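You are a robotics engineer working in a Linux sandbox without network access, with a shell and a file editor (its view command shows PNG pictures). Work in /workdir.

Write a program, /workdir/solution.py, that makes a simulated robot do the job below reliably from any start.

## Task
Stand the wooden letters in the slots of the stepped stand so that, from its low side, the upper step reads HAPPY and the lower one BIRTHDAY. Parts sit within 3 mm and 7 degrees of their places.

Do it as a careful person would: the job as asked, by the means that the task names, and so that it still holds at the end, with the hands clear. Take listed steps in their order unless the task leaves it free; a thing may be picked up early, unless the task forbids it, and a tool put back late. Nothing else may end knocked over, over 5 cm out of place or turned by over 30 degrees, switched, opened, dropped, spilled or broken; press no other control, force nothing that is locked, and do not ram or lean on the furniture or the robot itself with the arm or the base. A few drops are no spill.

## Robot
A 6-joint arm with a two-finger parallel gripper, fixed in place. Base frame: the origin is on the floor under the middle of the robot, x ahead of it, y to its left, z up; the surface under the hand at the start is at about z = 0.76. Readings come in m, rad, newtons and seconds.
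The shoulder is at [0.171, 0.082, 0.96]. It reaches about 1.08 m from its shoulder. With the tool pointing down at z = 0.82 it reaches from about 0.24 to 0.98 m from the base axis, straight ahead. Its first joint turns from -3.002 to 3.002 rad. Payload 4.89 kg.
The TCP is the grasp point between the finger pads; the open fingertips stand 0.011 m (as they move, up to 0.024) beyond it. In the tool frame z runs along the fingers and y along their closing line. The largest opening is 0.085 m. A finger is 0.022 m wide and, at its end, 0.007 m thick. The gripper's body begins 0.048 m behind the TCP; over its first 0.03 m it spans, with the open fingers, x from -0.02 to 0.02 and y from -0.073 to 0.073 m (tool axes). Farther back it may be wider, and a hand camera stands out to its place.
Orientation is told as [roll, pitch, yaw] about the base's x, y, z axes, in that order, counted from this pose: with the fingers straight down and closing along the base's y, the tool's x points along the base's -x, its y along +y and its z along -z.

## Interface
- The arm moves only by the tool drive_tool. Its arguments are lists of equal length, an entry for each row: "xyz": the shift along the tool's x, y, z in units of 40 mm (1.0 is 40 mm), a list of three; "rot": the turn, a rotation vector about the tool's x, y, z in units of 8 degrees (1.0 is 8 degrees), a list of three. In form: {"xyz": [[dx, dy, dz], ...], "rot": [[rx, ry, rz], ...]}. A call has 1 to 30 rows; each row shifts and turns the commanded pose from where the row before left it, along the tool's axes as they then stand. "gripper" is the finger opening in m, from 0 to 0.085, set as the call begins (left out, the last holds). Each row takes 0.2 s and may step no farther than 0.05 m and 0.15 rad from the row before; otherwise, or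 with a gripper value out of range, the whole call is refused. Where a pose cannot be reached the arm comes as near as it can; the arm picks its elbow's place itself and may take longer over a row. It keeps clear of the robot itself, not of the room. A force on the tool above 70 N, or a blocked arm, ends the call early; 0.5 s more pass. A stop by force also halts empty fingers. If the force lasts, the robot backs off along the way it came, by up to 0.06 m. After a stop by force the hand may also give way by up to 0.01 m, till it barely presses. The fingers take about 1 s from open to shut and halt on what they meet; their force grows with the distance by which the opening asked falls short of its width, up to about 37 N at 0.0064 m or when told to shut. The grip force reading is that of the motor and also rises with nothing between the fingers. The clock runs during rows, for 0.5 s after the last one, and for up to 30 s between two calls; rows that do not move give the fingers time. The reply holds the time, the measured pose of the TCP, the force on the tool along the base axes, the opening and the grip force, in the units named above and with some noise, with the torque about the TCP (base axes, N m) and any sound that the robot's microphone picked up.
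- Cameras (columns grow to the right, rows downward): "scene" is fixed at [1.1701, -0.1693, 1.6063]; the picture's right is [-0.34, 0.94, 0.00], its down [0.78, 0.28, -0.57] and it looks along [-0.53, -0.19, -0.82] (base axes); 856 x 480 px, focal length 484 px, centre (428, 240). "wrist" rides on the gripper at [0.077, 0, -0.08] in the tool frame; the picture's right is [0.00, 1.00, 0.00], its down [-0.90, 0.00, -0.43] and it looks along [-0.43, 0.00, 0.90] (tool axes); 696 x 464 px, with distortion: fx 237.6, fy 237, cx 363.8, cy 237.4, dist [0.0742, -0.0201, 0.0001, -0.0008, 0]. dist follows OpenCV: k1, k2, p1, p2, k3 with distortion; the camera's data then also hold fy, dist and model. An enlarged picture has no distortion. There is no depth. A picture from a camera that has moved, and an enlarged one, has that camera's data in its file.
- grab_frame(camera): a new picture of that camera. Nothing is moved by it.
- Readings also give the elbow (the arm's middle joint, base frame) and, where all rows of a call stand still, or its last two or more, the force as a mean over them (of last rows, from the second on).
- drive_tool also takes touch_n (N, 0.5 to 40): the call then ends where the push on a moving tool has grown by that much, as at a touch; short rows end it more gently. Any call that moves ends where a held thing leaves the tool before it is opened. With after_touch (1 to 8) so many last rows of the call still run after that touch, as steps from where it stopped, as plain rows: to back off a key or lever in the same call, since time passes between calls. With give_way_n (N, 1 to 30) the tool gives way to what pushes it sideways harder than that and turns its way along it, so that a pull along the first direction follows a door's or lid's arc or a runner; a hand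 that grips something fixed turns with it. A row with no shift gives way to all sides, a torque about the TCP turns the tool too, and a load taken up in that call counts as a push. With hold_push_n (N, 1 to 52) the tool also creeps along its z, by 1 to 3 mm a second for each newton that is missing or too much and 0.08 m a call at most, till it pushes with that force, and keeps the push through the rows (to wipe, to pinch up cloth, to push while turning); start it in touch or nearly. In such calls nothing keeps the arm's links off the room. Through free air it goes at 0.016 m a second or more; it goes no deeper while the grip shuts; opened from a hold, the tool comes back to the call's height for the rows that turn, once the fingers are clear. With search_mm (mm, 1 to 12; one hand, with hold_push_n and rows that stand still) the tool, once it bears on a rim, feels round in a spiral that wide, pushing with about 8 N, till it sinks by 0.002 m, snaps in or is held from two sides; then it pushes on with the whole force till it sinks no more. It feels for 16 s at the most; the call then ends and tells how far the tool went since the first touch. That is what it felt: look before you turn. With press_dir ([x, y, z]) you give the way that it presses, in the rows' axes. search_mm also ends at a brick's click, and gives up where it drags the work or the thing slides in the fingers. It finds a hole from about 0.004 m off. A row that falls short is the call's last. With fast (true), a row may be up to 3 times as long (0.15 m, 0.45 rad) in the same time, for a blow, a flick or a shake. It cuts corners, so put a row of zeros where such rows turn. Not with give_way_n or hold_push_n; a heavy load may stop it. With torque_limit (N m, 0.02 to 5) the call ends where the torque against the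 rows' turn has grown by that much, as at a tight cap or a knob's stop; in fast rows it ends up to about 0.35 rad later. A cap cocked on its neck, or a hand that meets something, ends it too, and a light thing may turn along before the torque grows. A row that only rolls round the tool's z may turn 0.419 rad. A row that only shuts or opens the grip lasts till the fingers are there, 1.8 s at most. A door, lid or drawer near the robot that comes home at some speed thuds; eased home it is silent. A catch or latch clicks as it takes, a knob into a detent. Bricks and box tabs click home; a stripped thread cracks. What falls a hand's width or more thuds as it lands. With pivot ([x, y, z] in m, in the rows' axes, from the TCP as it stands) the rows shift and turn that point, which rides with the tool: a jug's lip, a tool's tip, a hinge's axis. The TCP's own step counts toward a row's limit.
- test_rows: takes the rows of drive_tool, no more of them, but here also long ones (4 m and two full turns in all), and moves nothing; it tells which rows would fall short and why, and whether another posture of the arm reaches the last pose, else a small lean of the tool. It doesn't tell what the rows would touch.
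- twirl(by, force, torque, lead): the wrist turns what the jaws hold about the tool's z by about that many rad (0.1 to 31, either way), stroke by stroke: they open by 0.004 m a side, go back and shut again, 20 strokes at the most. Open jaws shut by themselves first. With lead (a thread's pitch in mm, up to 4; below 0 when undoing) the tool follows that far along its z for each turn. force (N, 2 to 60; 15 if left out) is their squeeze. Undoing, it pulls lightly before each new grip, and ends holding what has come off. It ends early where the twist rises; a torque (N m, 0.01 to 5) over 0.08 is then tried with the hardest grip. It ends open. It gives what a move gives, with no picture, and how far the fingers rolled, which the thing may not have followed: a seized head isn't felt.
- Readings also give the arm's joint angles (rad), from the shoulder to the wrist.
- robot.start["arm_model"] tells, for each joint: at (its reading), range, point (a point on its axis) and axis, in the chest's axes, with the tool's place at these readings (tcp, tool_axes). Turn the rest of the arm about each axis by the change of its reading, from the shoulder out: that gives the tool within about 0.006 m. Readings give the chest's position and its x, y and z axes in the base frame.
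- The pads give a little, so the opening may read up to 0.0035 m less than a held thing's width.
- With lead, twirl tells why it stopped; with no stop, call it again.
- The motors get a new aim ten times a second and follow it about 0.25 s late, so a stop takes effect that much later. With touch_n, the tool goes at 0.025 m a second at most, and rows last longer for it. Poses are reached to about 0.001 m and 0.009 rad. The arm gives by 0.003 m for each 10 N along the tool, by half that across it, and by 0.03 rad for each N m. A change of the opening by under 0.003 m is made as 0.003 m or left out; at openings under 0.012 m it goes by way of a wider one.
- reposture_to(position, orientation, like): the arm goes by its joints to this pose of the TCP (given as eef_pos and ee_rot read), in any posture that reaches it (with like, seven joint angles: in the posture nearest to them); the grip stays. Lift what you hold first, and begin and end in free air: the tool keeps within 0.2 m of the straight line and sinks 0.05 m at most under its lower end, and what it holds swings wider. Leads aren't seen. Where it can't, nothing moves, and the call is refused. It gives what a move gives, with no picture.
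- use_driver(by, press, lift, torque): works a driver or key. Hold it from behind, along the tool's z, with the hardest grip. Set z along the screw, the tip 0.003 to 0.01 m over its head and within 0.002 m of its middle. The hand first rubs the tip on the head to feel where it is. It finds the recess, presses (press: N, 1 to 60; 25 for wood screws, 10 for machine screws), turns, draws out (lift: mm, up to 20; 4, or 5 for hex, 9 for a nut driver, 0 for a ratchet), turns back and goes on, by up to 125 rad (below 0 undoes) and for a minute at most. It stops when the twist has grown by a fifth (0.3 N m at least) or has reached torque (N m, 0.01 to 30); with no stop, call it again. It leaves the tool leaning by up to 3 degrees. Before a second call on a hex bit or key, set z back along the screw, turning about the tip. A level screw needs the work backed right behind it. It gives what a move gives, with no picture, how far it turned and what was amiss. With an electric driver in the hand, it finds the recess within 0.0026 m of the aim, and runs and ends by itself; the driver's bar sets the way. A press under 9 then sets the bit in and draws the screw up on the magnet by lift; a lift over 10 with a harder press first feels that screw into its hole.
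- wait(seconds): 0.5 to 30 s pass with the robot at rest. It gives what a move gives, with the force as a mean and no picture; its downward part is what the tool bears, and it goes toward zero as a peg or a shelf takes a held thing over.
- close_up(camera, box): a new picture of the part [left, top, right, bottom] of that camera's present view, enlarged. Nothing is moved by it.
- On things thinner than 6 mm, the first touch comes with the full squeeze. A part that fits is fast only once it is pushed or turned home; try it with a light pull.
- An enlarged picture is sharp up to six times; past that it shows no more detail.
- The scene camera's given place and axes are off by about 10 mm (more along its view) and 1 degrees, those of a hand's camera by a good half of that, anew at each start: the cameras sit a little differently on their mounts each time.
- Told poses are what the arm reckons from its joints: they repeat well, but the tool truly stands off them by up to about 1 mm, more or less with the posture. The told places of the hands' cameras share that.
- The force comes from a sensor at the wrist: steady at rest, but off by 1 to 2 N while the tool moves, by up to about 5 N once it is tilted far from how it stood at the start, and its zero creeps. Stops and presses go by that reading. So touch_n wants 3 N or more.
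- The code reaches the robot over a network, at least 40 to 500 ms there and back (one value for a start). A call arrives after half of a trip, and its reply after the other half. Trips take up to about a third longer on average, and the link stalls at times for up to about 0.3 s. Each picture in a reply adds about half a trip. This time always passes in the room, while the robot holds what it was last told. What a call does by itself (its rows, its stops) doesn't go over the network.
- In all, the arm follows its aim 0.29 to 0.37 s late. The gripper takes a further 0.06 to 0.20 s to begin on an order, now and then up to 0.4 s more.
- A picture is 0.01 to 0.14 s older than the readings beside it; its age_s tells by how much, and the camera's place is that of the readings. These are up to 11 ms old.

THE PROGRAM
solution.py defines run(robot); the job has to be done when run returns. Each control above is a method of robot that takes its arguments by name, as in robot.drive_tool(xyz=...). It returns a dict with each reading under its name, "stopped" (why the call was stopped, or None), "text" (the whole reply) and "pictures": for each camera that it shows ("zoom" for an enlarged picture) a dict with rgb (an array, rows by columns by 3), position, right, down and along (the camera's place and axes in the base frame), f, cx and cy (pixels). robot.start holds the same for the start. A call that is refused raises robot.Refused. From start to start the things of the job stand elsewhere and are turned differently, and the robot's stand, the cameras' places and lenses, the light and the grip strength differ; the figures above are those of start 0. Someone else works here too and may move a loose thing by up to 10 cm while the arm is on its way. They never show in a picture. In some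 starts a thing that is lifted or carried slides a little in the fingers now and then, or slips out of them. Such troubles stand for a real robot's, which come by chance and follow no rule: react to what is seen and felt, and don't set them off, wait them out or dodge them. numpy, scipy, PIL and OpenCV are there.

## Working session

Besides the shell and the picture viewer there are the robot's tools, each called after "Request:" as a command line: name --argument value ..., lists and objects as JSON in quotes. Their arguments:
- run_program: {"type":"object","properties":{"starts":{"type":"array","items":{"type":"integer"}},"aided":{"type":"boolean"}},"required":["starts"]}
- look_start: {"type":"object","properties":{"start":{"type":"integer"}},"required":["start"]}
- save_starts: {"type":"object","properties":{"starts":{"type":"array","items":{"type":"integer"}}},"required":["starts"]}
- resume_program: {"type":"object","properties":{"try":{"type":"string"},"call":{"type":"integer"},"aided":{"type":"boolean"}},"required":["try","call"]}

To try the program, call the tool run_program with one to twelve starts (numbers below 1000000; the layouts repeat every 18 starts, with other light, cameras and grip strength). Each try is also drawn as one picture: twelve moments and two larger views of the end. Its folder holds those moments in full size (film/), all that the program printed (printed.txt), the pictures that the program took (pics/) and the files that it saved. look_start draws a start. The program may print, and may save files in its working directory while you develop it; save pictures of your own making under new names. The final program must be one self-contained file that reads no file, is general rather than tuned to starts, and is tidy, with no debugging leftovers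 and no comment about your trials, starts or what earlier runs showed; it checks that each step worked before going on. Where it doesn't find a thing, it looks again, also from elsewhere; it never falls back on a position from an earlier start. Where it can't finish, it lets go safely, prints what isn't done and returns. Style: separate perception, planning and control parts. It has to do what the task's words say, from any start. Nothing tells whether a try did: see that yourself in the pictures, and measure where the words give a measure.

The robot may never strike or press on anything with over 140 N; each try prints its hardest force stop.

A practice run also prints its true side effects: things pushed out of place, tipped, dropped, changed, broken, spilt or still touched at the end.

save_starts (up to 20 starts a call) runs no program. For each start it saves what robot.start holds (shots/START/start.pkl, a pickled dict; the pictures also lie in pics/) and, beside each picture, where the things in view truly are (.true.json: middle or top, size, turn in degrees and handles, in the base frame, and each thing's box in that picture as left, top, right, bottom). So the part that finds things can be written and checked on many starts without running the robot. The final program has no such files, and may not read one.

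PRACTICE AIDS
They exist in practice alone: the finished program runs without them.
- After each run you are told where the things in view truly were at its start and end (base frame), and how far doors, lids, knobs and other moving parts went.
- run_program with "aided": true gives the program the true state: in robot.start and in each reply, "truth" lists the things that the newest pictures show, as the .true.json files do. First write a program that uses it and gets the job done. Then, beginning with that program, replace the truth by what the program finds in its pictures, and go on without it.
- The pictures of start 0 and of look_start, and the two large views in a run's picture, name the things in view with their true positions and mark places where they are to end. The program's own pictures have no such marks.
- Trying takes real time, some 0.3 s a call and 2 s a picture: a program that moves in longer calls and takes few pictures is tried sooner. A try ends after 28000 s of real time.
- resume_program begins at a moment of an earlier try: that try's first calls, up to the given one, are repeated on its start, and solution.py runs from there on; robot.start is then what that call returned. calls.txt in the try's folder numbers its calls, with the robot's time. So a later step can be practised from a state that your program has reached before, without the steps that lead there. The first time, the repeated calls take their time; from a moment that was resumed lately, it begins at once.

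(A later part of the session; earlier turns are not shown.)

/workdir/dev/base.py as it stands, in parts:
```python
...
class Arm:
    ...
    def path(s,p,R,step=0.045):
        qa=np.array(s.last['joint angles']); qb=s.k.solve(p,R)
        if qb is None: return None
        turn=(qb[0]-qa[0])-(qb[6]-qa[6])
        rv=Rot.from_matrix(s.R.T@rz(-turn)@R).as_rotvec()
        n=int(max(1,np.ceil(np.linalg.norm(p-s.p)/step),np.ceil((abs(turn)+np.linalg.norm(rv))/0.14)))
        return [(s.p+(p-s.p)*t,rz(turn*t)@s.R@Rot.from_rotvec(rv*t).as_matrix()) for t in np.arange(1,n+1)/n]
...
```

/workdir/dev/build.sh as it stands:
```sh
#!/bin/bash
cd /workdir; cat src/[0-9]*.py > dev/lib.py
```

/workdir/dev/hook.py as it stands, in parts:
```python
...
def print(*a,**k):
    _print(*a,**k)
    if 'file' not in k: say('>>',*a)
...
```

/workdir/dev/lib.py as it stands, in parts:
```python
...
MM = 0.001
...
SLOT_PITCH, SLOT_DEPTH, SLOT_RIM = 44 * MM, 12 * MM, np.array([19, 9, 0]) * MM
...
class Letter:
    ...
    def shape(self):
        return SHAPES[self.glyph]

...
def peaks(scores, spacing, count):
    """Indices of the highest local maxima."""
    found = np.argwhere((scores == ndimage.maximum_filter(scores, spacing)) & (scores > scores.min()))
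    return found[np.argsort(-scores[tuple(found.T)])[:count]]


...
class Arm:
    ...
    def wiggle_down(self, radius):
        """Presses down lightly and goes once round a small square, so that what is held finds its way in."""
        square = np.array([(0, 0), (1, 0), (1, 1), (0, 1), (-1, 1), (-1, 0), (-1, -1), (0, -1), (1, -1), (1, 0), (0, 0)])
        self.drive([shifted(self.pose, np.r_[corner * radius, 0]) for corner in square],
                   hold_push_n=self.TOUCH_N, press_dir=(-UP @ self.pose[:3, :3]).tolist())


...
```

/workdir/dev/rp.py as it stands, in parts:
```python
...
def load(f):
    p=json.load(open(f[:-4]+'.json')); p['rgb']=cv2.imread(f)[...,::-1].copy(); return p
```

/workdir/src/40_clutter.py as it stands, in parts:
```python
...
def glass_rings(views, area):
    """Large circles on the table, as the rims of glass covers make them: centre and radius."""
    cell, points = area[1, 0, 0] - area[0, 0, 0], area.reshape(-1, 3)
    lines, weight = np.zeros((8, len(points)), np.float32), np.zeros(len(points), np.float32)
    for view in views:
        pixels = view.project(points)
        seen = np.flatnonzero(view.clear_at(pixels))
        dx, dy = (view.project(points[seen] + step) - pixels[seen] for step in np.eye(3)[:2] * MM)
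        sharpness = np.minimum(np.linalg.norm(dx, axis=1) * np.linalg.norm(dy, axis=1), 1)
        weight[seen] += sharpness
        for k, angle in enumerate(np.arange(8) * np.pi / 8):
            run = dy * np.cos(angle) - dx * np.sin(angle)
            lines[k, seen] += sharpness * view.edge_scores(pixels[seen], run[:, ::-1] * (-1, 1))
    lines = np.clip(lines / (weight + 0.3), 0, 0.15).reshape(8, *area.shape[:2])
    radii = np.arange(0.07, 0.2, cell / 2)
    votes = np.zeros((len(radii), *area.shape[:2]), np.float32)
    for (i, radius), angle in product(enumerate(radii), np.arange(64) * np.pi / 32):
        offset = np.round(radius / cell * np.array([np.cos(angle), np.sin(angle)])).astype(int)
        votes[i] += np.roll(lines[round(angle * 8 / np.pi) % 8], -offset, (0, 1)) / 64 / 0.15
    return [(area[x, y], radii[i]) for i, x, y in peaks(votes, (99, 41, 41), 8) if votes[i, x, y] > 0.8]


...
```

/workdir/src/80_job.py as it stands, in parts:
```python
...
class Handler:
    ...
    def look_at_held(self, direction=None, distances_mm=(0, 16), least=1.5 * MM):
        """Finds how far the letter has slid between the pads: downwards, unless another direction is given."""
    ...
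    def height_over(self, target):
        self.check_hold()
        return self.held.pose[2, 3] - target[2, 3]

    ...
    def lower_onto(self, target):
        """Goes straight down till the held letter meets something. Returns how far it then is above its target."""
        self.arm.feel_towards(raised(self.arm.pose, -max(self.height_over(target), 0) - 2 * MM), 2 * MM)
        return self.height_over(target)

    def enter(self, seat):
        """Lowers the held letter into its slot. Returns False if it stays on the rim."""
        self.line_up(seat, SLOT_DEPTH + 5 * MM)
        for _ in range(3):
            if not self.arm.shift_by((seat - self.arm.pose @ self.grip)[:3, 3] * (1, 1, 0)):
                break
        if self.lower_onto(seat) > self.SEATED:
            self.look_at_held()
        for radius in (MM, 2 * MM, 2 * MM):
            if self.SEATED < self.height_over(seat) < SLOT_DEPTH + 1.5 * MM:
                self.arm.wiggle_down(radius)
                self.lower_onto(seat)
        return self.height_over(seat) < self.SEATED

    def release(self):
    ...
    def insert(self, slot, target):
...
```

Request:
run_program --starts '[73,75,76,77,78,79,80,81,84,85,86,89]'

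```text
start 73: the program ran to its end; ended at 933 s after 391 calls; force stops 0; side effects: none; picture: runs/018_start73/film.png
truly, at the start (base frame, m): stepped letter stand middle [0.439, -0.521, 0.796], turned -135.0 degrees; red wooden letter middle [0.228, -0.664, 0.791], turned 132.0 degrees; yellow wooden letter middle [0.619, -0.321, 0.791], turned 81.0 degrees; blue wooden letter middle [0.123, -0.738, 0.791], turned -40.0 degrees; blue wooden letter middle [0.162, -0.561, 0.791], turned -50.0 degrees; green wooden letter middle [0.814, -0.174, 0.791], turned 111.0 degrees; orange wooden letter middle [0.184, -0.72, 0.791], turned -149.0 degrees; teal wooden letter middle [0.396, -0.322, 0.791], turned 66.0 degrees; pink wooden letter middle [0.46, -0.332, 0.791], turned -161.0 degrees; purple wooden letter middle [0.397, -0.429, 0.791], turned 5.0 degrees; red wooden letter middle [0.632, -0.205, 0.791], turned 77.0 degrees; white wooden letter middle [0.042, -0.718, 0.791], turned 110.0 degrees; yellow wooden letter middle [0.859, -0.249, 0.791], turned 37.0 degrees; green wooden letter middle [0.317, -0.441, 0.791], turned -100.0 degrees; blue washing bowl middle [0.043, -0.933, 0.801], turned -45.0 degrees
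truly, at the end (base frame, m): stepped letter stand middle [0.439, -0.521, 0.796], turned -135.0 degrees; red wooden letter middle [0.52, -0.477, 0.851], turned -135.0 degrees; yellow wooden letter middle [0.344, -0.581, 0.808], turned 44.0 degrees; blue wooden letter middle [0.426, -0.57, 0.851], turned -135.0 degrees; blue wooden letter middle [0.458, -0.539, 0.851], turned -135.0 degrees; green wooden letter middle [0.313, -0.612, 0.808], turned 45.0 degrees; orange wooden letter middle [0.531, -0.395, 0.808], turned -135.0 degrees; teal wooden letter middle [0.5, -0.427, 0.808], turned 45.0 degrees; pink wooden letter middle [0.468, -0.457, 0.808], turned -135.0 degrees; purple wooden letter middle [0.437, -0.489, 0.808], turned 45.0 degrees; red wooden letter middle [0.407, -0.519, 0.808], turned 45.0 degrees; white wooden letter middle [0.376, -0.55, 0.808], turned -135.0 degrees; yellow wooden letter middle [0.489, -0.508, 0.851], turned -135.0 degrees; green wooden letter middle [0.395, -0.601, 0.851], turned -135.0 degrees; side plate middle [0.672, -0.615, 0.789], turned -70.0 degrees; side plate middle [0.672, -0.615, 0.782], turned -43.0 degrees
Setback: the arm stopped in row 10: the held thing left the tool.
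Setback: the A has slipped out of the fingers.
Setback: the A is not where it should be.
The stand reads HAPPY BIRTHDAY.

start 75: the program ran to its end; ended at 741 s after 315 calls; force stops 0; side effects: none; picture: runs/018_start75/film.png
truly, at the start (base frame, m): stepped letter stand middle [0.728, -0.318, 0.796], turned -133.0 degrees; red wooden letter middle [0.585, -0.336, 0.791], turned -171.0 degrees; yellow wooden letter middle [0.969, 0.038, 0.791], turned 54.0 degrees; blue wooden letter middle [0.458, -0.489, 0.791], turned 75.0 degrees; blue wooden letter middle [0.634, -0.259, 0.791], turned -92.0 degrees; green wooden letter middle [1.117, -0.062, 0.791], turned -171.0 degrees; orange wooden letter middle [0.495, -0.575, 0.791], turned -56.0 degrees; teal wooden letter middle [0.73, -0.152, 0.791], turned 43.0 degrees; pink wooden letter middle [0.505, -0.281, 0.791], turned 35.0 degrees; purple wooden letter middle [0.544, -0.372, 0.791], turned 85.0 degrees; red wooden letter middle [0.893, 0.027, 0.791], turned 9.0 degrees; white wooden letter middle [0.278, -0.531, 0.791], turned -64.0 degrees; yellow wooden letter middle [1.033, -0.181, 0.791], turned -43.0 degrees; green wooden letter middle [0.623, -0.167, 0.791], turned -125.0 degrees; blue washing bowl middle [0.325, -0.721, 0.801], turned -45.0 degrees
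truly, at the end (base frame, m): stepped letter stand middle [0.728, -0.318, 0.796], turned -133.0 degrees; red wooden letter middle [0.807, -0.271, 0.851], turned -133.0 degrees; yellow wooden letter middle [0.635, -0.381, 0.808], turned 47.0 degrees; blue wooden letter middle [0.746, -0.336, 0.851], turned -133.0 degrees; blue wooden letter middle [0.717, -0.367, 0.851], turned -134.0 degrees; green wooden letter middle [0.686, -0.4, 0.851], turned -133.0 degrees; orange wooden letter middle [0.816, -0.19, 0.808], turned -133.0 degrees; teal wooden letter middle [0.786, -0.221, 0.808], turned 47.0 degrees; pink wooden letter middle [0.755, -0.253, 0.808], turned -133.0 degrees; purple wooden letter middle [0.726, -0.285, 0.808], turned 46.0 degrees; red wooden letter middle [0.695, -0.318, 0.808], turned 47.0 degrees; white wooden letter middle [0.665, -0.349, 0.808], turned -134.0 degrees; yellow wooden letter middle [0.777, -0.304, 0.851], turned -134.0 degrees; green wooden letter middle [0.604, -0.413, 0.808], turned -133.0 degrees; side plate middle [0.954, -0.403, 0.789], turned -70.0 degrees; side plate middle [0.955, -0.403, 0.782], turned -43.0 degrees
The stand reads HAPPY BIRTHDAY.

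start 76: the program ran to its end; ended at 707 s after 287 calls; force stops 0; side effects: none; picture: runs/018_start76/film.png
truly, at the start (base frame, m): stepped letter stand middle [0.708, -0.34, 0.796], turned -135.0 degrees; red wooden letter middle [0.628, -0.248, 0.791], turned 97.0 degrees; yellow wooden letter middle [0.96, -0.116, 0.791], turned 138.0 degrees; blue wooden letter middle [0.319, -0.512, 0.791], turned 70.0 degrees; blue wooden letter middle [0.365, -0.591, 0.791], turned -108.0 degrees; green wooden letter middle [0.893, -0.076, 0.791], turned 148.0 degrees; orange wooden letter middle [0.514, -0.409, 0.791], turned 22.0 degrees; teal wooden letter middle [0.647, -0.195, 0.791], turned 74.0 degrees; pink wooden letter middle [0.59, -0.33, 0.791], turned 119.0 degrees; purple wooden letter middle [0.478, -0.449, 0.791], turned -45.0 degrees; red wooden letter middle [0.863, -0.134, 0.791], turned 31.0 degrees; white wooden letter middle [0.543, -0.304, 0.791], turned -148.0 degrees; yellow wooden letter middle [0.777, -0.15, 0.791], turned -17.0 degrees; green wooden letter middle [0.719, -0.219, 0.791], turned -116.0 degrees
truly, at the end (base frame, m): stepped letter stand middle [0.708, -0.34, 0.796], turned -135.0 degrees; red wooden letter middle [0.789, -0.296, 0.851], turned 45.0 degrees; yellow wooden letter middle [0.613, -0.401, 0.808], turned 45.0 degrees; blue wooden letter middle [0.726, -0.359, 0.851], turned -135.0 degrees; blue wooden letter middle [0.695, -0.389, 0.851], turned -135.0 degrees; green wooden letter middle [0.582, -0.431, 0.808], turned 45.0 degrees; orange wooden letter middle [0.799, -0.214, 0.808], turned -134.0 degrees; teal wooden letter middle [0.768, -0.245, 0.808], turned 46.0 degrees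; pink wooden letter middle [0.738, -0.276, 0.808], turned -135.0 degrees; purple wooden letter middle [0.707, -0.307, 0.808], turned 45.0 degrees; red wooden letter middle [0.675, -0.338, 0.808], turned 45.0 degrees; white wooden letter middle [0.644, -0.37, 0.808], turned -135.0 degrees; yellow wooden letter middle [0.757, -0.328, 0.851], turned 45.0 degrees; green wooden letter middle [0.664, -0.42, 0.851], turned -135.0 degrees; side plate middle [0.919, -0.438, 0.789], turned -70.0 degrees; side plate middle [0.92, -0.438, 0.782], turned -43.0 degrees
The stand reads HAPPY BIRTHDAY.

start 77: the program ran to its end; ended at 765 s after 338 calls; force stops 0; side effects: none; picture: runs/018_start77/film.png
truly, at the start (base frame, m): stepped letter stand middle [0.708, -0.411, 0.796], turned -135.0 degrees; red wooden letter middle [0.563, -0.388, 0.791], turned -147.0 degrees; yellow wooden letter middle [0.823, -0.036, 0.791], turned 58.0 degrees; blue wooden letter middle [0.546, -0.576, 0.791], turned 128.0 degrees; blue wooden letter middle [0.46, -0.642, 0.791], turned 23.0 degrees; green wooden letter middle [0.7, -0.197, 0.791], turned -157.0 degrees; orange wooden letter middle [0.495, -0.379, 0.791], turned -175.0 degrees; teal wooden letter middle [0.796, -0.105, 0.791], turned -118.0 degrees; pink wooden letter middle [0.455, -0.725, 0.791], turned -80.0 degrees; purple wooden letter middle [0.622, -0.361, 0.791], turned 84.0 degrees; red wooden letter middle [0.948, -0.142, 0.791], turned -13.0 degrees; white wooden letter middle [0.417, -0.57, 0.791], turned -51.0 degrees; yellow wooden letter middle [0.898, -0.068, 0.791], turned -149.0 degrees; green wooden letter middle [0.804, -0.172, 0.791], turned -171.0 degrees; blue washing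 bowl middle [0.29, -0.827, 0.801], turned -45.0 degrees
truly, at the end (base frame, m): stepped letter stand middle [0.708, -0.411, 0.796], turned -135.0 degrees; red wooden letter middle [0.789, -0.367, 0.851], turned -135.0 degrees; yellow wooden letter middle [0.757, -0.398, 0.851], turned 45.0 degrees; blue wooden letter middle [0.726, -0.429, 0.851], turned -135.0 degrees; blue wooden letter middle [0.695, -0.461, 0.851], turned -135.0 degrees; green wooden letter middle [0.582, -0.503, 0.808], turned -135.0 degrees; orange wooden letter middle [0.8, -0.284, 0.808], turned -135.0 degrees; teal wooden letter middle [0.768, -0.316, 0.808], turned -135.0 degrees; pink wooden letter middle [0.737, -0.347, 0.808], turned -135.0 degrees; purple wooden letter middle [0.706, -0.378, 0.808], turned 45.0 degrees; red wooden letter middle [0.676, -0.409, 0.808], turned 45.0 degrees; white wooden letter middle [0.644, -0.44, 0.808], turned -135.0 degrees; yellow wooden letter middle [0.613, -0.472, 0.808], turned -135.0 degrees; green wooden letter middle [0.664, -0.491, 0.851], turned -135.0 degrees; side plate middle [0.919, -0.509, 0.789], turned -70.0 degrees; side plate middle [0.92, -0.509, 0.782], turned -43.0 degrees
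Setback: the arm stopped in row 7: the held thing left the tool.
Setback: the B has slipped out of the fingers.
The stand reads HAPPY BIRTHDAY.

start 78: the program ran to its end; ended at 787 s after 301 calls; force stops 0; side effects: none; picture: runs/018_start78/film.png
truly, at the start (base frame, m): stepped letter stand middle [0.729, -0.262, 0.796], turned -132.0 degrees; red wooden letter middle [0.643, -0.213, 0.791], turned -154.0 degrees; yellow wooden letter middle [1.018, -0.058, 0.791], turned 117.0 degrees; blue wooden letter middle [0.293, -0.416, 0.791], turned -134.0 degrees; blue wooden letter middle [0.526, -0.617, 0.791], turned 33.0 degrees; green wooden letter middle [0.999, 0.088, 0.791], turned -24.0 degrees; orange wooden letter middle [0.387, -0.413, 0.791], turned 115.0 degrees; teal wooden letter middle [0.676, -0.086, 0.791], turned 177.0 degrees; pink wooden letter middle [0.44, -0.302, 0.791], turned -10.0 degrees; purple wooden letter middle [0.561, -0.223, 0.791], turned 40.0 degrees; red wooden letter middle [0.901, 0.007, 0.791], turned 134.0 degrees; white wooden letter middle [0.606, -0.144, 0.791], turned 48.0 degrees; yellow wooden letter middle [0.907, -0.07, 0.791], turned 5.0 degrees; green wooden letter middle [0.69, -0.159, 0.791], turned -176.0 degrees
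truly, at the end (base frame, m): stepped letter stand middle [0.729, -0.262, 0.796], turned -132.0 degrees; red wooden letter middle [0.808, -0.214, 0.851], turned -132.0 degrees; yellow wooden letter middle [0.778, -0.247, 0.851], turned 48.0 degrees; blue wooden letter middle [0.719, -0.312, 0.851], turned -132.0 degrees; blue wooden letter middle [0.749, -0.279, 0.851], turned -132.0 degrees; green wooden letter middle [0.69, -0.344, 0.851], turned -132.0 degrees; orange wooden letter middle [0.815, -0.132, 0.808], turned -132.0 degrees; teal wooden letter middle [0.784, -0.164, 0.808], turned -132.0 degrees; pink wooden letter middle [0.756, -0.197, 0.808], turned -132.0 degrees; purple wooden letter middle [0.726, -0.229, 0.808], turned 48.0 degrees; red wooden letter middle [0.697, -0.262, 0.808], turned 48.0 degrees; white wooden letter middle [0.666, -0.295, 0.808], turned -132.0 degrees; yellow wooden letter middle [0.637, -0.328, 0.808], turned 48.0 degrees; green wooden letter middle [0.608, -0.36, 0.808], turned -132.0 degrees; side plate middle [0.954, -0.332, 0.789], turned -70.0 degrees; side plate middle [0.955, -0.332, 0.782], turned -43.0 degrees
The stand reads HAPPY BIRTHDAY.

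start 79: the simulator could not run this start; take another

start 80: the program ran to its end; ended at 839 s after 345 calls; force stops 0; side effects: none; picture: runs/018_start80/film.png
truly, at the start (base frame, m): stepped letter stand middle [0.697, -0.354, 0.796], turned -137.0 degrees; red wooden letter middle [0.519, -0.405, 0.791], turned -33.0 degrees; yellow wooden letter middle [0.595, -0.227, 0.791], turned 96.0 degrees; blue wooden letter middle [0.451, -0.399, 0.791], turned 76.0 degrees; blue wooden letter middle [0.591, -0.308, 0.791], turned -85.0 degrees; green wooden letter middle [1.086, -0.107, 0.791], turned -110.0 degrees; orange wooden letter middle [0.356, -0.42, 0.791], turned -132.0 degrees; teal wooden letter middle [0.83, -0.152, 0.791], turned -140.0 degrees; pink wooden letter middle [0.679, -0.211, 0.791], turned -10.0 degrees; purple wooden letter middle [0.558, -0.539, 0.791], turned -68.0 degrees; red wooden letter middle [0.677, -0.144, 0.791], turned -44.0 degrees; white wooden letter middle [0.457, -0.518, 0.791], turned 151.0 degrees; yellow wooden letter middle [0.964, -0.146, 0.791], turned -22.0 degrees; green wooden letter middle [0.736, -0.166, 0.791], turned -31.0 degrees; blue washing bowl middle [0.29, -0.756, 0.801], turned -45.0 degrees
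truly, at the end (base frame, m): stepped letter stand middle [0.697, -0.354, 0.796], turned -137.0 degrees; red wooden letter middle [0.665, -0.351, 0.808], turned 43.0 degrees; yellow wooden letter middle [0.6, -0.412, 0.808], turned 43.0 degrees; blue wooden letter middle [0.715, -0.373, 0.851], turned -137.0 degrees; blue wooden letter middle [0.683, -0.403, 0.851], turned -137.0 degrees; green wooden letter middle [0.65, -0.434, 0.851], turned -137.0 degrees; orange wooden letter middle [0.793, -0.231, 0.808], turned -137.0 degrees; teal wooden letter middle [0.761, -0.261, 0.808], turned -137.0 degrees; pink wooden letter middle [0.728, -0.291, 0.808], turned -137.0 degrees; purple wooden letter middle [0.697, -0.321, 0.808], turned -137.0 degrees; red wooden letter middle [0.779, -0.313, 0.851], turned -137.0 degrees; white wooden letter middle [0.633, -0.382, 0.808], turned -137.0 degrees; yellow wooden letter middle [0.747, -0.343, 0.851], turned 43.0 degrees; green wooden letter middle [0.568, -0.442, 0.808], turned -137.0 degrees; side plate middle [0.919, -0.438, 0.789], turned -70.0 degrees; side plate middle [0.92, -0.438, 0.782], turned -43.0 degrees
Setback: the A does not seem to sit in its slot.
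The stand reads HAPPY BIRTHDAY.

start 81: the program ran to its end; ended at 786 s after 312 calls; force stops 0; side effects: none; picture: runs/018_start81/film.png
truly, at the start (base frame, m): stepped letter stand middle [0.697, -0.353, 0.796], turned -131.0 degrees; red wooden letter middle [0.449, -0.519, 0.791], turned 114.0 degrees; yellow wooden letter middle [0.943, -0.246, 0.791], turned 157.0 degrees; blue wooden letter middle [0.408, -0.432, 0.791], turned -166.0 degrees; blue wooden letter middle [0.337, -0.553, 0.791], turned -165.0 degrees; green wooden letter middle [0.859, -0.054, 0.791], turned -52.0 degrees; orange wooden letter middle [0.49, -0.413, 0.791], turned 119.0 degrees; teal wooden letter middle [0.604, -0.291, 0.791], turned -173.0 degrees; pink wooden letter middle [0.699, -0.222, 0.791], turned -144.0 degrees; purple wooden letter middle [0.519, -0.291, 0.791], turned -62.0 degrees; red wooden letter middle [0.883, -0.12, 0.791], turned -107.0 degrees; white wooden letter middle [0.362, -0.473, 0.791], turned 101.0 degrees; yellow wooden letter middle [0.61, -0.202, 0.791], turned -77.0 degrees; green wooden letter middle [0.807, -0.108, 0.791], turned 29.0 degrees
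truly, at the end (base frame, m): stepped letter stand middle [0.697, -0.353, 0.796], turned -131.0 degrees; red wooden letter middle [0.775, -0.305, 0.851], turned -131.0 degrees; yellow wooden letter middle [0.746, -0.338, 0.851], turned -131.0 degrees; blue wooden letter middle [0.717, -0.371, 0.851], turned -131.0 degrees; blue wooden letter middle [0.688, -0.404, 0.851], turned -131.0 degrees; green wooden letter middle [0.66, -0.437, 0.851], turned -131.0 degrees; orange wooden letter middle [0.78, -0.222, 0.808], turned -131.0 degrees; teal wooden letter middle [0.751, -0.255, 0.808], turned -131.0 degrees; pink wooden letter middle [0.723, -0.287, 0.808], turned -131.0 degrees; purple wooden letter middle [0.694, -0.321, 0.808], turned -131.0 degrees; red wooden letter middle [0.664, -0.354, 0.808], turned -131.0 degrees; white wooden letter middle [0.636, -0.388, 0.808], turned -131.0 degrees; yellow wooden letter middle [0.607, -0.421, 0.808], turned -131.0 degrees; green wooden letter middle [0.579, -0.454, 0.808], turned 49.0 degrees; side plate middle [0.884, -0.474, 0.789], turned -70.0 degrees; side plate middle [0.884, -0.474, 0.782], turned -43.0 degrees
The stand reads HAPPY BIRTHDAY.

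start 84: the simulator could not run this start; take another

start 85: the simulator could not run this start; take another

start 86: the simulator could not run this start; take another

start 89: the program ran to its end; ended at 714 s after 292 calls; force stops 0; side effects: none; picture: runs/018_start89/film.png
truly, at the start (base frame, m): stepped letter stand middle [0.606, -0.315, 0.796], turned -137.0 degrees; red wooden letter middle [0.329, -0.32, 0.791], turned 81.0 degrees; yellow wooden letter middle [0.898, 0.132, 0.791], turned -153.0 degrees; blue wooden letter middle [0.453, -0.222, 0.791], turned -6.0 degrees; blue wooden letter middle [0.408, -0.468, 0.791], turned -52.0 degrees; green wooden letter middle [0.816, -0.049, 0.791], turned 52.0 degrees; orange wooden letter middle [0.478, -0.281, 0.791], turned -174.0 degrees; teal wooden letter middle [0.648, -0.143, 0.791], turned -95.0 degrees; pink wooden letter middle [0.57, -0.219, 0.791], turned -134.0 degrees; purple wooden letter middle [0.187, -0.513, 0.791], turned -91.0 degrees; red wooden letter middle [0.82, 0.015, 0.791], turned 120.0 degrees; white wooden letter middle [0.417, -0.276, 0.791], turned -149.0 degrees; yellow wooden letter middle [0.752, -0.131, 0.791], turned 42.0 degrees; green wooden letter middle [0.496, -0.162, 0.791], turned 113.0 degrees
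truly, at the end (base frame, m): stepped letter stand middle [0.606, -0.315, 0.796], turned -137.0 degrees; red wooden letter middle [0.687, -0.273, 0.851], turned 44.0 degrees; yellow wooden letter middle [0.656, -0.303, 0.851], turned -136.0 degrees; blue wooden letter middle [0.623, -0.333, 0.851], turned -137.0 degrees; blue wooden letter middle [0.591, -0.364, 0.851], turned -137.0 degrees; green wooden letter middle [0.477, -0.403, 0.808], turned 44.0 degrees; orange wooden letter middle [0.701, -0.191, 0.808], turned -136.0 degrees; teal wooden letter middle [0.669, -0.222, 0.808], turned -136.0 degrees; pink wooden letter middle [0.638, -0.252, 0.808], turned -137.0 degrees; purple wooden letter middle [0.606, -0.282, 0.808], turned 43.0 degrees; red wooden letter middle [0.573, -0.313, 0.808], turned 43.0 degrees; white wooden letter middle [0.541, -0.343, 0.808], turned -137.0 degrees; yellow wooden letter middle [0.509, -0.372, 0.808], turned 44.0 degrees; green wooden letter middle [0.559, -0.394, 0.851], turned 43.0 degrees; side plate middle [0.813, -0.403, 0.789], turned -70.0 degrees; side plate middle [0.814, -0.403, 0.782], turned -43.0 degrees
The stand reads HAPPY BIRTHDAY.
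```

```bash
cd /workdir; ls runs | grep 018; for s in 79 84 85 86; do ls runs/018_start$s 2>&1 | head -5; done; free -g; df -h /workdir | tail -1; ls runs/018_start73; for s in 73 77 80; do echo == $s; grep -n -B6 -A8 '>>' runs/018_start$s/log.txt | cut -c1-220 | head -60; done
```

```text
018_start73
018_start75
018_start76
018_start77
018_start78
018_start79
018_start80
018_start81
018_start84
018_start85
018_start86
018_start89
log.txt
pics
printed.txt
solution.py
log.txt
pics
printed.txt
solution.py
log.txt
pics
printed.txt
solution.py
log.txt
pics
printed.txt
solution.py
               total        used        free      shared  buff/cache   available
Mem:               3           0           3           0           0           3
Swap:              0           0           0
/dev/vda        252G  4.6G   77G   6% /
calls.txt
film
film.png
log.txt
pics
printed.txt
solution.py
== 73
85-470   lower -0.4 0.4 0.7 -0.4 | -0.1 -0.0 0.0
86-474   stand 0.85 -0.3 -0.0 -0.0 | 0.0 0.0 -0.1
87-474   along 14 Y 0.86 -0.0 0.3 -0.3 | -0.0 0.0 -0.0
88-474 MOVE A slot 15 tilt 0 cost 0.6 [ 0.861 -0.249  0.789] real 2187
89-488   sight A 0.89 -0.7 0.8 0.0 | -0.0 0.0 0.5
90-496   along 12 A 0.79 -0.0 0.3 0.1 | -0.0 0.0 -0.0
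91:499 >> Setback: the arm stopped in row 10: the held thing left the tool.
92:501 >> Setback: the A has slipped out of the fingers.
93-523   stand 0.78 -0.1 -0.8 -0.0 | 0.0 -0.0 -0.1
94-523    seated []
95-523    standi []
96-523    fallen []
97-523 LOOKED 8  missing ['A'] []
98-589   stand 0.82 0.1 0.8 -0.1 | -0.0 0.0 0.2
99-589    seated []
100-589    standi [(0.5, 'A', [-492, 92, 30], 0, 0)]
--
132-735   WIGGLE 1.0
133-736   lower 0.2 0.9 0.3 0.2 | -0.0 -0.5 -0.1
134-740   stand 0.8 0.3 0.1 -0.0 | 0.0 0.0 0.0
135-740   along 14 P 0.9 0.0 0.3 0.2 | -0.0 0.0 -0.0
136-740 MOVE A slot 15 tilt 0 cost 1.3 [ 0.855 -0.24   0.789] real 2536
137-750   sight A 0.37 -2.2 1.3 0.0 | 0.0 0.0 6.7
138:750 >> Setback: the A is not where it should be.
139-772    seated []
140-772    standi []
141-772    fallen [(0.73, 'A', [-497, 104, 7], 90, -90)]
142-772 LOOKED 8 A14(-1.6 0.2 0.0 | 0.0 0.0 178.7) missing [] [('A', [-497, 104, 7], 90, -90)]
143-772 MOVE A lay 62 tilt 0 cost 5.0 [ 0.867 -0.245  0.766] real 2587
144-804   sight A 0.86 0.1 -0.0 -0.2 | 0.0 0.1 0.0
145-811   along 12 A 0.71 0.1 0.1 0.6 | -0.0 -0.0 -0.0
146-816   along 16 A 0.84 0.1 -0.0 0.1 | -0.0 -0.0 0.0
--
161-902   stand 0.79 -0.1 0.2 0.0 | -0.0 0.0 -0.0
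162-902   along 14 A 0.95 0.0 -0.1 0.1 | -0.0 0.0 0.0
163-902 NO MOVE [] real 2701
164-928   stand 0.71 0.0 -0.4 -0.1 | -0.0 0.0 0.0
165-928 LOOKED 8 A70(0.3 0.7 0.1 | 0.1 -1.0 179.7) P73 R75 B76 P73 H72 I71 T76(-0.5 -0.3 -0.0 | 0.0 -0.4 180.0) D68 H66 A78 missing [] []
166-928 NO MOVE [] real 2725
167:933 >> The stand reads HAPPY BIRTHDAY.
== 77
1-54 calibrated 10 [ 0.708  -0.4104  0.7586] -134.92 [0.76 0.83 0.85]
2-54 LOOKED 28 A82/75 B69/10 D67/12/18 H74/66/38/36 I68 P74/74 R79/42/34 T78/22 Y75/76 missing [] []
3-54 MOVE B slot 15 tilt 0 cost 0.6 [ 0.495 -0.379  0.789] real 1682
4-60   sight B 0.84 -0.0 0.3 0.0 | -0.0 0.0 0.4
5-70   along 12 B 0.86 0.3 -0.2 0.1 | 0.0 -0.0 0.0
6:74 >> Setback: the arm stopped in row 7: the held thing left the tool.
7:76 >> Setback: the B has slipped out of the fingers.
8-109   stand 0.77 0.2 -0.4 0.0 | -0.0 0.0 0.0
9-109    seated []
10-109    standi []
11-109    fallen [(0.72, 'B', [74, -172, 7], 90, 90)]
12-109 LOOKED 8 T72 P78 H65(-0.4 -0.3 0.3 | 0.0 -0.0 179.1) missing [] [('B', [74, -172, 7], 90, 90)]
13-109 MOVE Y slot 15 tilt 0 cost 0.7 [ 0.7   -0.196  0.789] real 1782
14-146   sight Y 0.9 0.0 0.0 -0.0 | 0.0 -0.0 0.6
15-155   along 12 Y 0.73 0.1 0.5 -0.0 | 0.0 -0.0 -0.0
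--
136-736   stand 0.78 -0.1 -0.1 0.0 | 0.0 0.0 0.0
137-736   along 14 P 0.89 -0.1 -0.0 0.8 | 0.0 -0.0 0.0
138-736 NO MOVE [] real 2471
139-755   stand 0.74 -0.4 0.4 -0.0 | -0.0 0.0 -0.0
140-755 LOOKED 8 A77 R72 T70(0.1 0.5 0.0 | -0.1 -0.5 180.0) Y73(-0.4 0.0 0.1 | 0.0 0.3 -179.8) A77(0.2 0.6 0.2 | -0.0 0.1 -180.0) Y74 H67 P72 P72 I70(0.1 0.6 0.2 | -0.3 -0.5 180.0) D70 H69 B73 missing [] []
141-755 NO MOVE [] real 2501
142:765 >> The stand reads HAPPY BIRTHDAY.
== 80
115-632   along 16 A 0.79 0.0 -0.3 0.4 | -0.0 -0.0 0.0
116-632   stand 0.76 -0.8 0.1 -0.0 | 0.0 -0.0 -0.0
117-646   lower 9.6 0.1 0.3 9.6 | -0.2 0.4 -0.1
118-646   along 16 A 0.68 0.0 0.1 -7.6 | 0.0 -0.0 -0.0
119-652   stand 0.78 0.2 -0.4 0.0 | 0.0 0.0 -0.0
120-652   along 14 A 0.58 -0.0 -0.2 7.3 | -0.0 -0.0 0.0
121:652 >> Setback: the A does not seem to sit in its slot.
122-675   stand 0.72 0.4 0.3 0.1 | -0.0 0.0 0.1
123-675 LOOKED 8 B70 T70(0.3 0.5 -0.0 | -0.0 0.2 -179.8) I70 A78(-0.6 0.4 0.3 | 0.1 -0.5 -179.9) A75(-4.5 -0.5 -3.7 | 13.9 1.0 -179.1) P73 D73 R71 P70 H65 H68(0.5 -0.4 0.1 | 0.1 -0.5 179.9) missing [] [('A', [-39, 26, 94
124-675 MOVE A slot 15 tilt 9 cost 2.1 [ 0.745 -0.345  0.853] real 2391
125-689   sight A 0.96 0.1 0.0 0.0 | 0.1 0.0 -0.6
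126-697   along 12 A 0.2 -0.4 0.2 -0.1 | -0.0 -0.0 0.0
127-701   along 16 A 0.79 -0.1 -0.1 0.6 | -0.0 0.0 -0.0
128-701   stand 0.78 0.3 -0.1 0.0 | 0.0 0.0 0.0
129-715   lower 9.7 -0.4 -0.3 9.7 | 0.0 -0.3 0.0
--
147-796   stand 0.86 0.0 0.2 -0.0 | -0.0 0.0 0.0
148-796   along 14 Y 0.82 -0.2 0.1 1.5 | 0.0 -0.0 0.0
149-796 NO MOVE [] real 2543
150-828   stand 0.71 0.3 0.3 0.1 | 0.0 0.0 -0.0
151-828 LOOKED 8 Y74 B70 T68(-0.3 -0.9 0.2 | -0.1 0.3 179.8) I74 A70 A76 P72 D64 R70 P73 H64(-0.2 -0.4 0.3 | 0.3 0.9 -179.6) Y69 H70(-0.3 0.0 0.2 | -0.1 -0.3 -179.7) missing [] []
152-828 NO MOVE [] real 2577
153:839 >> The stand reads HAPPY BIRTHDAY.
```

```bash
cd /workdir && for s in 79 84 85 86; do echo == $s; ls runs/018_start$s/pics | wc -l; ls runs/018_start$s/pics | tail -2; cat runs/018_start$s/printed.txt; tail -5 runs/018_start$s/log.txt | cut -c1-200; done; dmesg 2>/dev/null | tail -20; for s in 73 75 76 77 78 80 81 89; do grep -m1 MOVE runs/018_start$s/log.txt | awk '{print $NF}'; done | xargs
```

```text
== 79
60
048_zoom.json
048_zoom.png
57 calibrated 15 [ 0.6806 -0.213   0.76  ] -140.8 [0.73 0.77 0.82]
== 84
60
048_zoom.json
048_zoom.png
55 calibrated 11 [ 0.7377 -0.2437  0.7593] -136.23 [0.76 0.78 0.86]
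55 LOOKED 28 A77/74 B73/41/25 D75/18/5 H73/70/32/27 I82 P74/73 R76/43/38 T77 Y75/77 missing [] []
== 85
60
048_zoom.json
048_zoom.png
57 calibrated 11 [ 0.8079 -0.2312  0.7589] -132.48 [0.8  0.84 0.87]
== 86
60
048_zoom.json
048_zoom.png
56 calibrated 11 [ 0.7467 -0.3028  0.7589] -136.85 [0.74 0.77 0.83]
1726 1734 1734 1682 1735 1730 1743 1716
```

```bash
cd /workdir && sed -n 108,133p runs/018_start80/log.txt | cut -c1-160; awk '$2>620 && $2<655' runs/018_start80/calls.txt | cut -c1-100; cat dev/mont.py; grep -h "along 16" runs/018_*/log.txt | awk '{ if ($8<-1.4 || $8>1.4) print }'; grep -h "  lower" runs/018_*/log.txt | awk '{print int($3+0.5)}' | sort -n | uniq -c | xargs
```

```text
604   WIGGLE 1.0
606   lower 1.8 0.5 -0.3 1.8 | 0.4 -0.1 0.1
610   stand 0.77 -0.0 0.1 0.0 | 0.0 0.0 0.0
610   along 14 P 0.88 -0.1 0.1 0.7 | 0.0 -0.0 0.0
610 MOVE A slot 15 tilt 10 cost 2.0 [ 0.965 -0.145  0.789] real 2316
618   sight A 0.91 -0.1 -0.3 0.0 | -0.0 0.0 0.0
626   along 12 A 0.73 0.5 0.3 -0.0 | 0.0 0.0 -0.0
632   along 16 A 0.79 0.0 -0.3 0.4 | -0.0 -0.0 0.0
632   stand 0.76 -0.8 0.1 -0.0 | 0.0 -0.0 -0.0
646   lower 9.6 0.1 0.3 9.6 | -0.2 0.4 -0.1
646   along 16 A 0.68 0.0 0.1 -7.6 | 0.0 -0.0 -0.0
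652   stand 0.78 0.2 -0.4 0.0 | 0.0 0.0 -0.0
652   along 14 A 0.58 -0.0 -0.2 7.3 | -0.0 -0.0 0.0
652 >> Setback: the A does not seem to sit in its slot.
675   stand 0.72 0.4 0.3 0.1 | -0.0 0.0 0.1
675 LOOKED 8 B70 T70(0.3 0.5 -0.0 | -0.0 0.2 -179.8) I70 A78(-0.6 0.4 0.3 | 0.1 -0.5 -179.9) A75(-4.5 -0.5 -3.7 | 13.9 1.0 -179.1) P73 D73 R71 P70 H65 H68(0.5 -
675 MOVE A slot 15 tilt 9 cost 2.1 [ 0.745 -0.345  0.853] real 2391
689   sight A 0.96 0.1 0.0 0.0 | 0.1 0.0 -0.6
697   along 12 A 0.2 -0.4 0.2 -0.1 | -0.0 -0.0 0.0
701   along 16 A 0.79 -0.1 -0.1 0.6 | -0.0 0.0 -0.0
701   stand 0.78 0.3 -0.1 0.0 | 0.0 0.0 0.0
715   lower 9.7 -0.4 -0.3 9.7 | 0.0 -0.3 0.0
715   along 16 A 0.78 -0.0 0.1 0.6 | -0.0 -0.0 -0.0
719   WIGGLE 1.0
720   lower 0.0 -0.2 0.4 0.0 | 0.0 -0.3 0.0
725   stand 0.81 -0.3 -0.1 0.0 | 0.0 0.0 -0.0
254 623.9 s drive_tool
255 626.2 s drive_tool
256 626.5 s close_up
257 632.2 s drive_tool
258 632.6 s close_up
259 633.4 s close_up
260 639.7 s drive_tool
261 641.1 s drive_tool
262 642.6 s drive_tool
263 644.0 s drive_tool
264 646.3 s drive_tool
265 646.6 s close_up
266 649.1 s drive_tool
267 651.6 s drive_tool
268 651.9 s close_up
269 654.1 s drive_tool
import sys,cv2,numpy as np,glob
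sys.path.append('/workdir/dev'); from rp import *
P=pictures(sys.argv[1]); ids=sys.argv[2].split(','); cols=int(sys.argv[3]) if len(sys.argv)>3 else 3
w=int(sys.argv[4]) if len(sys.argv)>4 else 464
ims=[]
for i in ids:
    im=cv2.imread(P[int(i)]); im=cv2.resize(im,(w,w*2//3),interpolation=cv2.INTER_AREA); cv2.putText(im,i,(4,18),0,0.6,(255,255,255),2); ims.append(im)
while len(ims)%cols: ims.append(ims[0]*0)
cv2.imwrite('view/m.png',np.vstack([np.hstack(ims[i:i+cols]) for i in range(0,len(ims),cols)]))
272   along 16 R 0.89 0.1 -0.1 -17.1 | -0.0 -0.0 0.0
302   along 16 I 0.85 -0.1 0.0 -3.4 | 0.0 -0.0 -0.0
690   along 16 H 0.84 -0.2 0.7 -5.6 | -0.0 -0.0 -0.0
852   along 16 A 0.89 -0.5 -0.2 -1.5 | -0.0 -0.0 -0.0
327   along 16 D 0.85 0.0 -0.2 -4.0 | 0.0 -0.0 0.0
683   along 16 P 0.79 -0.0 -0.2 -3.5 | -0.0 0.0 -0.0
89   along 16 B 0.73 0.1 0.3 -5.3 | 0.0 0.0 0.0
629   along 16 P 0.68 -0.0 0.5 -3.4 | 0.0 0.0 -0.0
737   along 16 A 0.83 -0.1 -0.0 -2.3 | 0.0 0.0 0.0
371   along 16 R 0.81 -0.3 -0.4 -1.9 | -0.0 0.0 0.0
590   along 16 P 0.71 -0.2 -0.2 1.7 | -0.0 0.0 -0.0
646   along 16 A 0.68 0.0 0.1 -7.6 | 0.0 -0.0 -0.0
264   along 16 A 0.84 -0.0 -0.4 -2.8 | -0.0 -0.0 0.0
1 -1 92 0 8 1 5 2 2 3 1 8 5 9 35 10 2 11 2 12 1 15 1 17
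```

View /workdir/runs/018_start73/film.png

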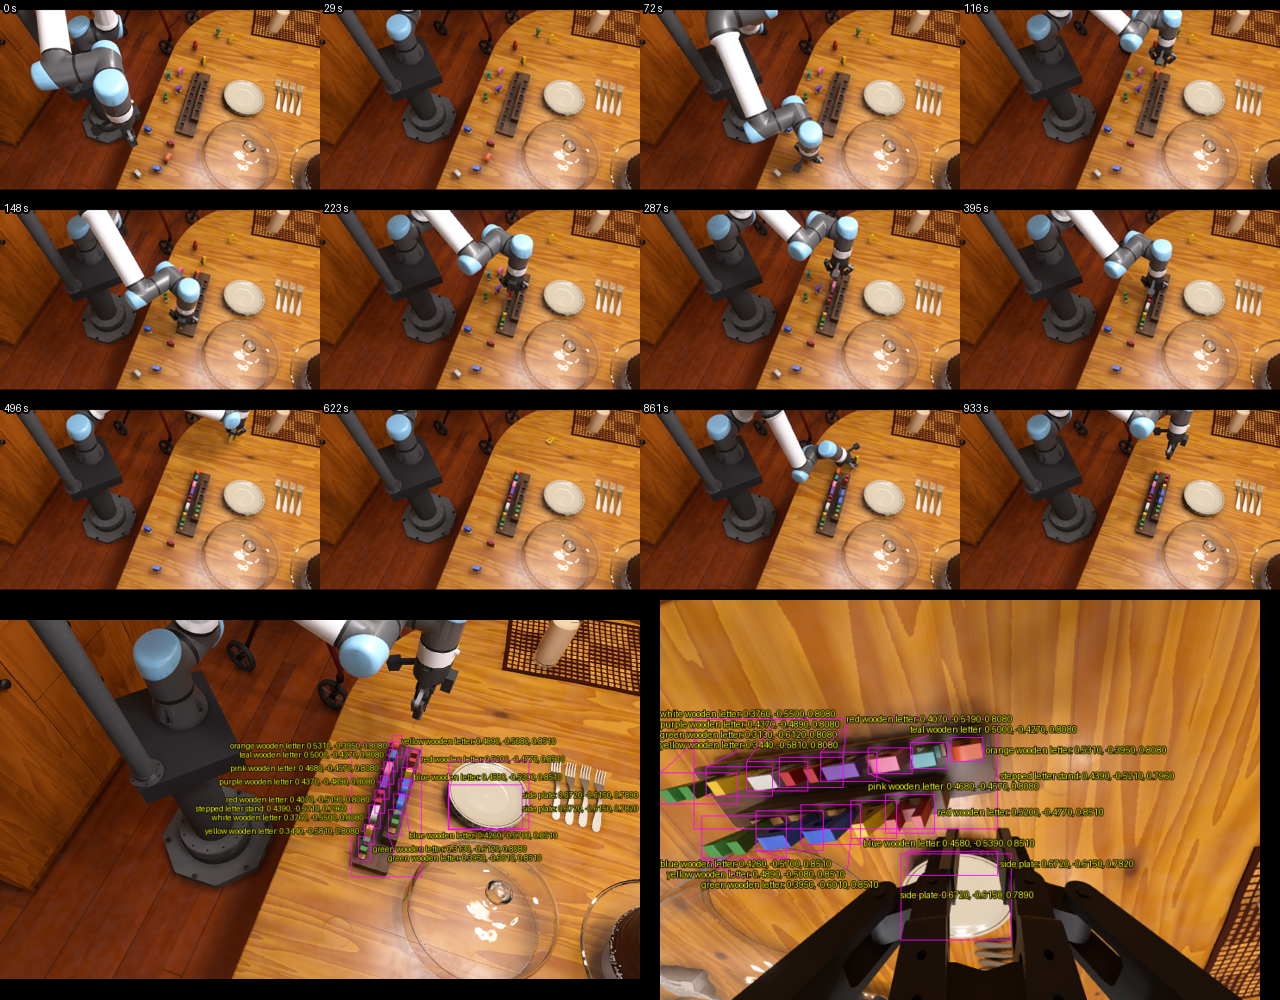

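```bash
cd /workdir && python3 dev/mont.py 018_start80 258,265,268 3 464; grep -h -B3 -A8 "17.1" runs/018_*/log.txt | cut -c1-140 | head -30;  grep -h -B2 -A6 "lower 1[2-9]" runs/018_*/log.txt | cut -c1-140 | head -50
```

```text
264   along 16 R 0.9 -0.0 0.2 0.1 | 0.0 0.0 0.0
264   stand 0.88 -0.0 -0.8 0.0 | -0.0 0.0 0.1
272   lower 17.3 0.4 -0.2 17.3 | 0.0 -0.1 -0.0
272   along 16 R 0.89 0.1 -0.1 -17.1 | -0.0 -0.0 0.0
276   stand 0.84 0.1 0.0 0.0 | -0.0 0.0 -0.1
276   along 14 R 0.91 0.1 -0.4 -0.8 | 0.0 -0.0 -0.0
276 MOVE I slot 15 tilt 0 cost 1.2 [ 0.397 -0.321  0.789] real 1975
290   sight I 0.9 -0.5 0.6 -0.0 | -0.0 -0.0 0.0
298   along 12 I 0.8 0.0 0.1 -0.0 | 0.0 0.0 -0.0
302   along 16 I 0.85 -0.1 0.0 -3.4 | 0.0 -0.0 -0.0
302   stand 0.87 0.0 0.2 0.0 | -0.0 0.0 -0.0
309   lower 9.8 -0.3 -0.3 9.8 | -0.1 0.2 -0.2
264   along 16 R 0.9 -0.0 0.2 0.1 | 0.0 0.0 0.0
264   stand 0.88 -0.0 -0.8 0.0 | -0.0 0.0 0.1
272   lower 17.3 0.4 -0.2 17.3 | 0.0 -0.1 -0.0
272   along 16 R 0.89 0.1 -0.1 -17.1 | -0.0 -0.0 0.0
276   stand 0.84 0.1 0.0 0.0 | -0.0 0.0 -0.1
276   along 14 R 0.91 0.1 -0.4 -0.8 | 0.0 -0.0 -0.0
276 MOVE I slot 15 tilt 0 cost 1.2 [ 0.397 -0.321  0.789] real 1975
290   sight I 0.9 -0.5 0.6 -0.0 | -0.0 -0.0 0.0
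298   along 12 I 0.8 0.0 0.1 -0.0 | 0.0 0.0 -0.0
--
682   along 16 H 0.81 -0.1 0.8 -0.1 | -0.0 0.0 -0.0
682   stand 0.87 -0.1 -0.1 0.0 | 0.0 0.0 0.0
690   lower 15.1 -0.2 -0.1 15.1 | 0.2 -0.1 -0.1
690   along 16 H 0.84 -0.2 0.7 -5.6 | -0.0 -0.0 -0.0
694   WIGGLE 1.0
695   lower -0.8 0.1 0.5 -0.8 | -0.0 -0.2 -0.0
699   stand 0.8 0.1 -0.0 0.0 | 0.0 0.0 -0.0
699   along 14 H 0.85 0.1 0.2 -0.5 | -0.0 0.0 -0.0
699 MOVE P slot 15 tilt 0 cost 1.8 [ 0.124 -0.738  0.789] real 2480
```

View /workdir/view/m.png

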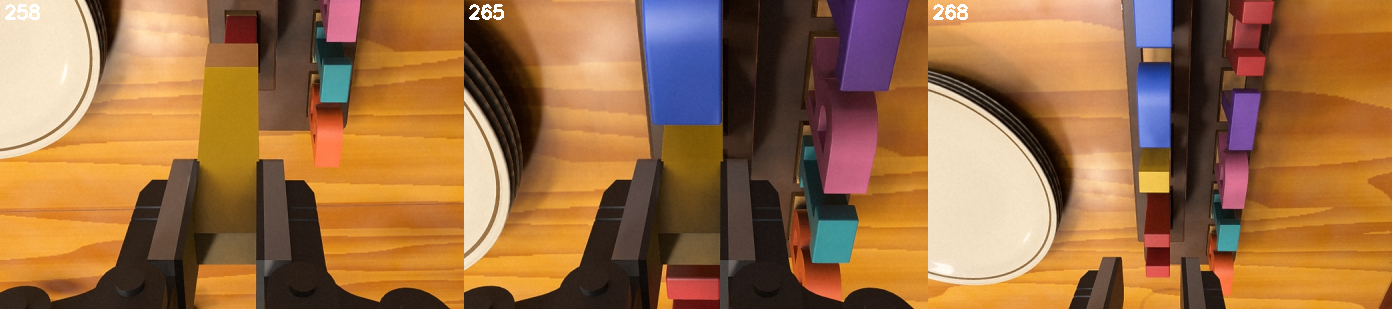

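```bash
cd /workdir && python3 - <<'EOF'
import sys; sys.path.insert(0,'dev'); from ed import sub
sub('src/80_job.py','''        if self.lower_onto(seat) > self.SEATED:
            self.look_at_held()
        for radius in (MM, 2 * MM, 2 * MM):
            if self.SEATED < self.height_over(seat) < SLOT_DEPTH + 1.5 * MM:
                self.arm.wiggle_down(radius)
                self.lower_onto(seat)
        return self.height_over(seat) < self.SEATED
''','''        stuck = self.lower_onto(seat) > self.SEATED
        if stuck:
            self.look_at_held()
        for radius in (MM, 2 * MM, 2 * MM):
            if stuck and self.height_over(seat) < SLOT_DEPTH + 1.5 * MM:
                self.arm.wiggle_down(radius)
                stuck = self.lower_onto(seat) > self.SEATED
        return not stuck
''')
sub('src/40_clutter.py','''    radii = np.arange(0.07, 0.2, cell / 2)
    votes = np.zeros((len(radii), *area.shape[:2]), np.float32)
    for (i, radius), angle in product(enumerate(radii), np.arange(64) * np.pi / 32):
        offset = np.round(radius / cell * np.array([np.cos(angle), np.sin(angle)])).astype(int)
        votes[i] += np.roll(lines[round(angle * 8 / np.pi) % 8], -offset, (0, 1)) / 64 / 0.15
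    return [(area[x, y], radii[i]) for i, x, y in peaks(votes, (99, 41, 41), 8) if votes[i, x, y] > 0.8]
''','''    most, radii = np.zeros((2, *area.shape[:2]), np.float32)
    for radius in np.arange(0.07, 0.2, cell / 2):
        votes = np.zeros_like(most)
        for angle in np.arange(64) * np.pi / 32:
            offset = np.round(radius / cell * np.array([np.cos(angle), np.sin(angle)])).astype(int)
            votes += np.roll(lines[round(angle * 8 / np.pi) % 8], -offset, (0, 1)) / 64 / 0.15
        most, radii = np.maximum(most, votes), np.where(votes > most, radius, radii)
    return [(area[x, y], radii[x, y]) for x, y in peaks(most, 41, 8) if most[x, y] > 0.8]
''')
EOF
dev/build.sh; cd dev; OMP_NUM_THREADS=1 python3 t_mem.py 018_start75; cd ..; ls shots | xargs; python3 - <<'EOF'
import json,glob,re,numpy as np
for d in sorted(glob.glob('/workdir/runs/01[4-8]_start*')):
    s=int(d.split('start')[-1]); f=glob.glob(f'/workdir/shots/{s%18}/pics/*scene*.true.json')
    try: L=open(d+'/log.txt').read().splitlines()
    except: continue
    T=json.load(open(f[0])); T=T if isinstance(T,list) else T.get('things',T)
    P=np.array([t['centre'] for t in T if 'letter' in t['name'] and 'stand' not in t['name']])
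    out=[]
    for l in L:
        m=re.search(r'MOVE (\w) .*\[(.*)\]',l)
        if m and 'NO' not in l:
            p=np.array(m.group(2).split(),float); e=np.linalg.norm(P[:,:2]-p[:2],axis=1).min()
            if e>0.006: out.append(f'{m.group(1)}@{l.split()[0]}:{e*1000:.0f}')
    if '017' not in d: print(d[-11:],len(P),' '.join(out))
EOF
```

```text
import 95 peak 95 MB 0 s
views 28 (460, 696, 3) 239 peak 239 MB 1 s
stand 273 peak 272 MB 3 s
calib 285 peak 284 MB 7 s
letters 366 peak 365 MB 34 s
map 399 peak 420 MB 40 s
freed 395 peak 420 MB 40 s
plan 396 peak 420 MB 46 s
0 1 10 11 12 13 14 15 16 17 2 3 4 5 6 7 8 9
014_start29 13 Y@564:21
014_start36 13 
015_start38 13 A@631:42 Y@705:93
015_start44 13 Y@710:58 H@746:49 H@786:31 H@823:30
015_start46 13 P@661:32
015_start47 13 T@383:65 Y@593:20
015_start51 13 A@682:26
015_start52 13 
018_start73 13 A@740:10 A@772:9 A@829:96 A@865:72
018_start75 13 Y@668:105
018_start76 13 
018_start77 13 B@421:53 B@457:86
018_start78 13 
018_start79 13 
018_start80 13 A@675:149 Y@758:59
018_start81 13 
018_start84 13 
018_start85 13 
018_start86 13 
018_start89 13 
```

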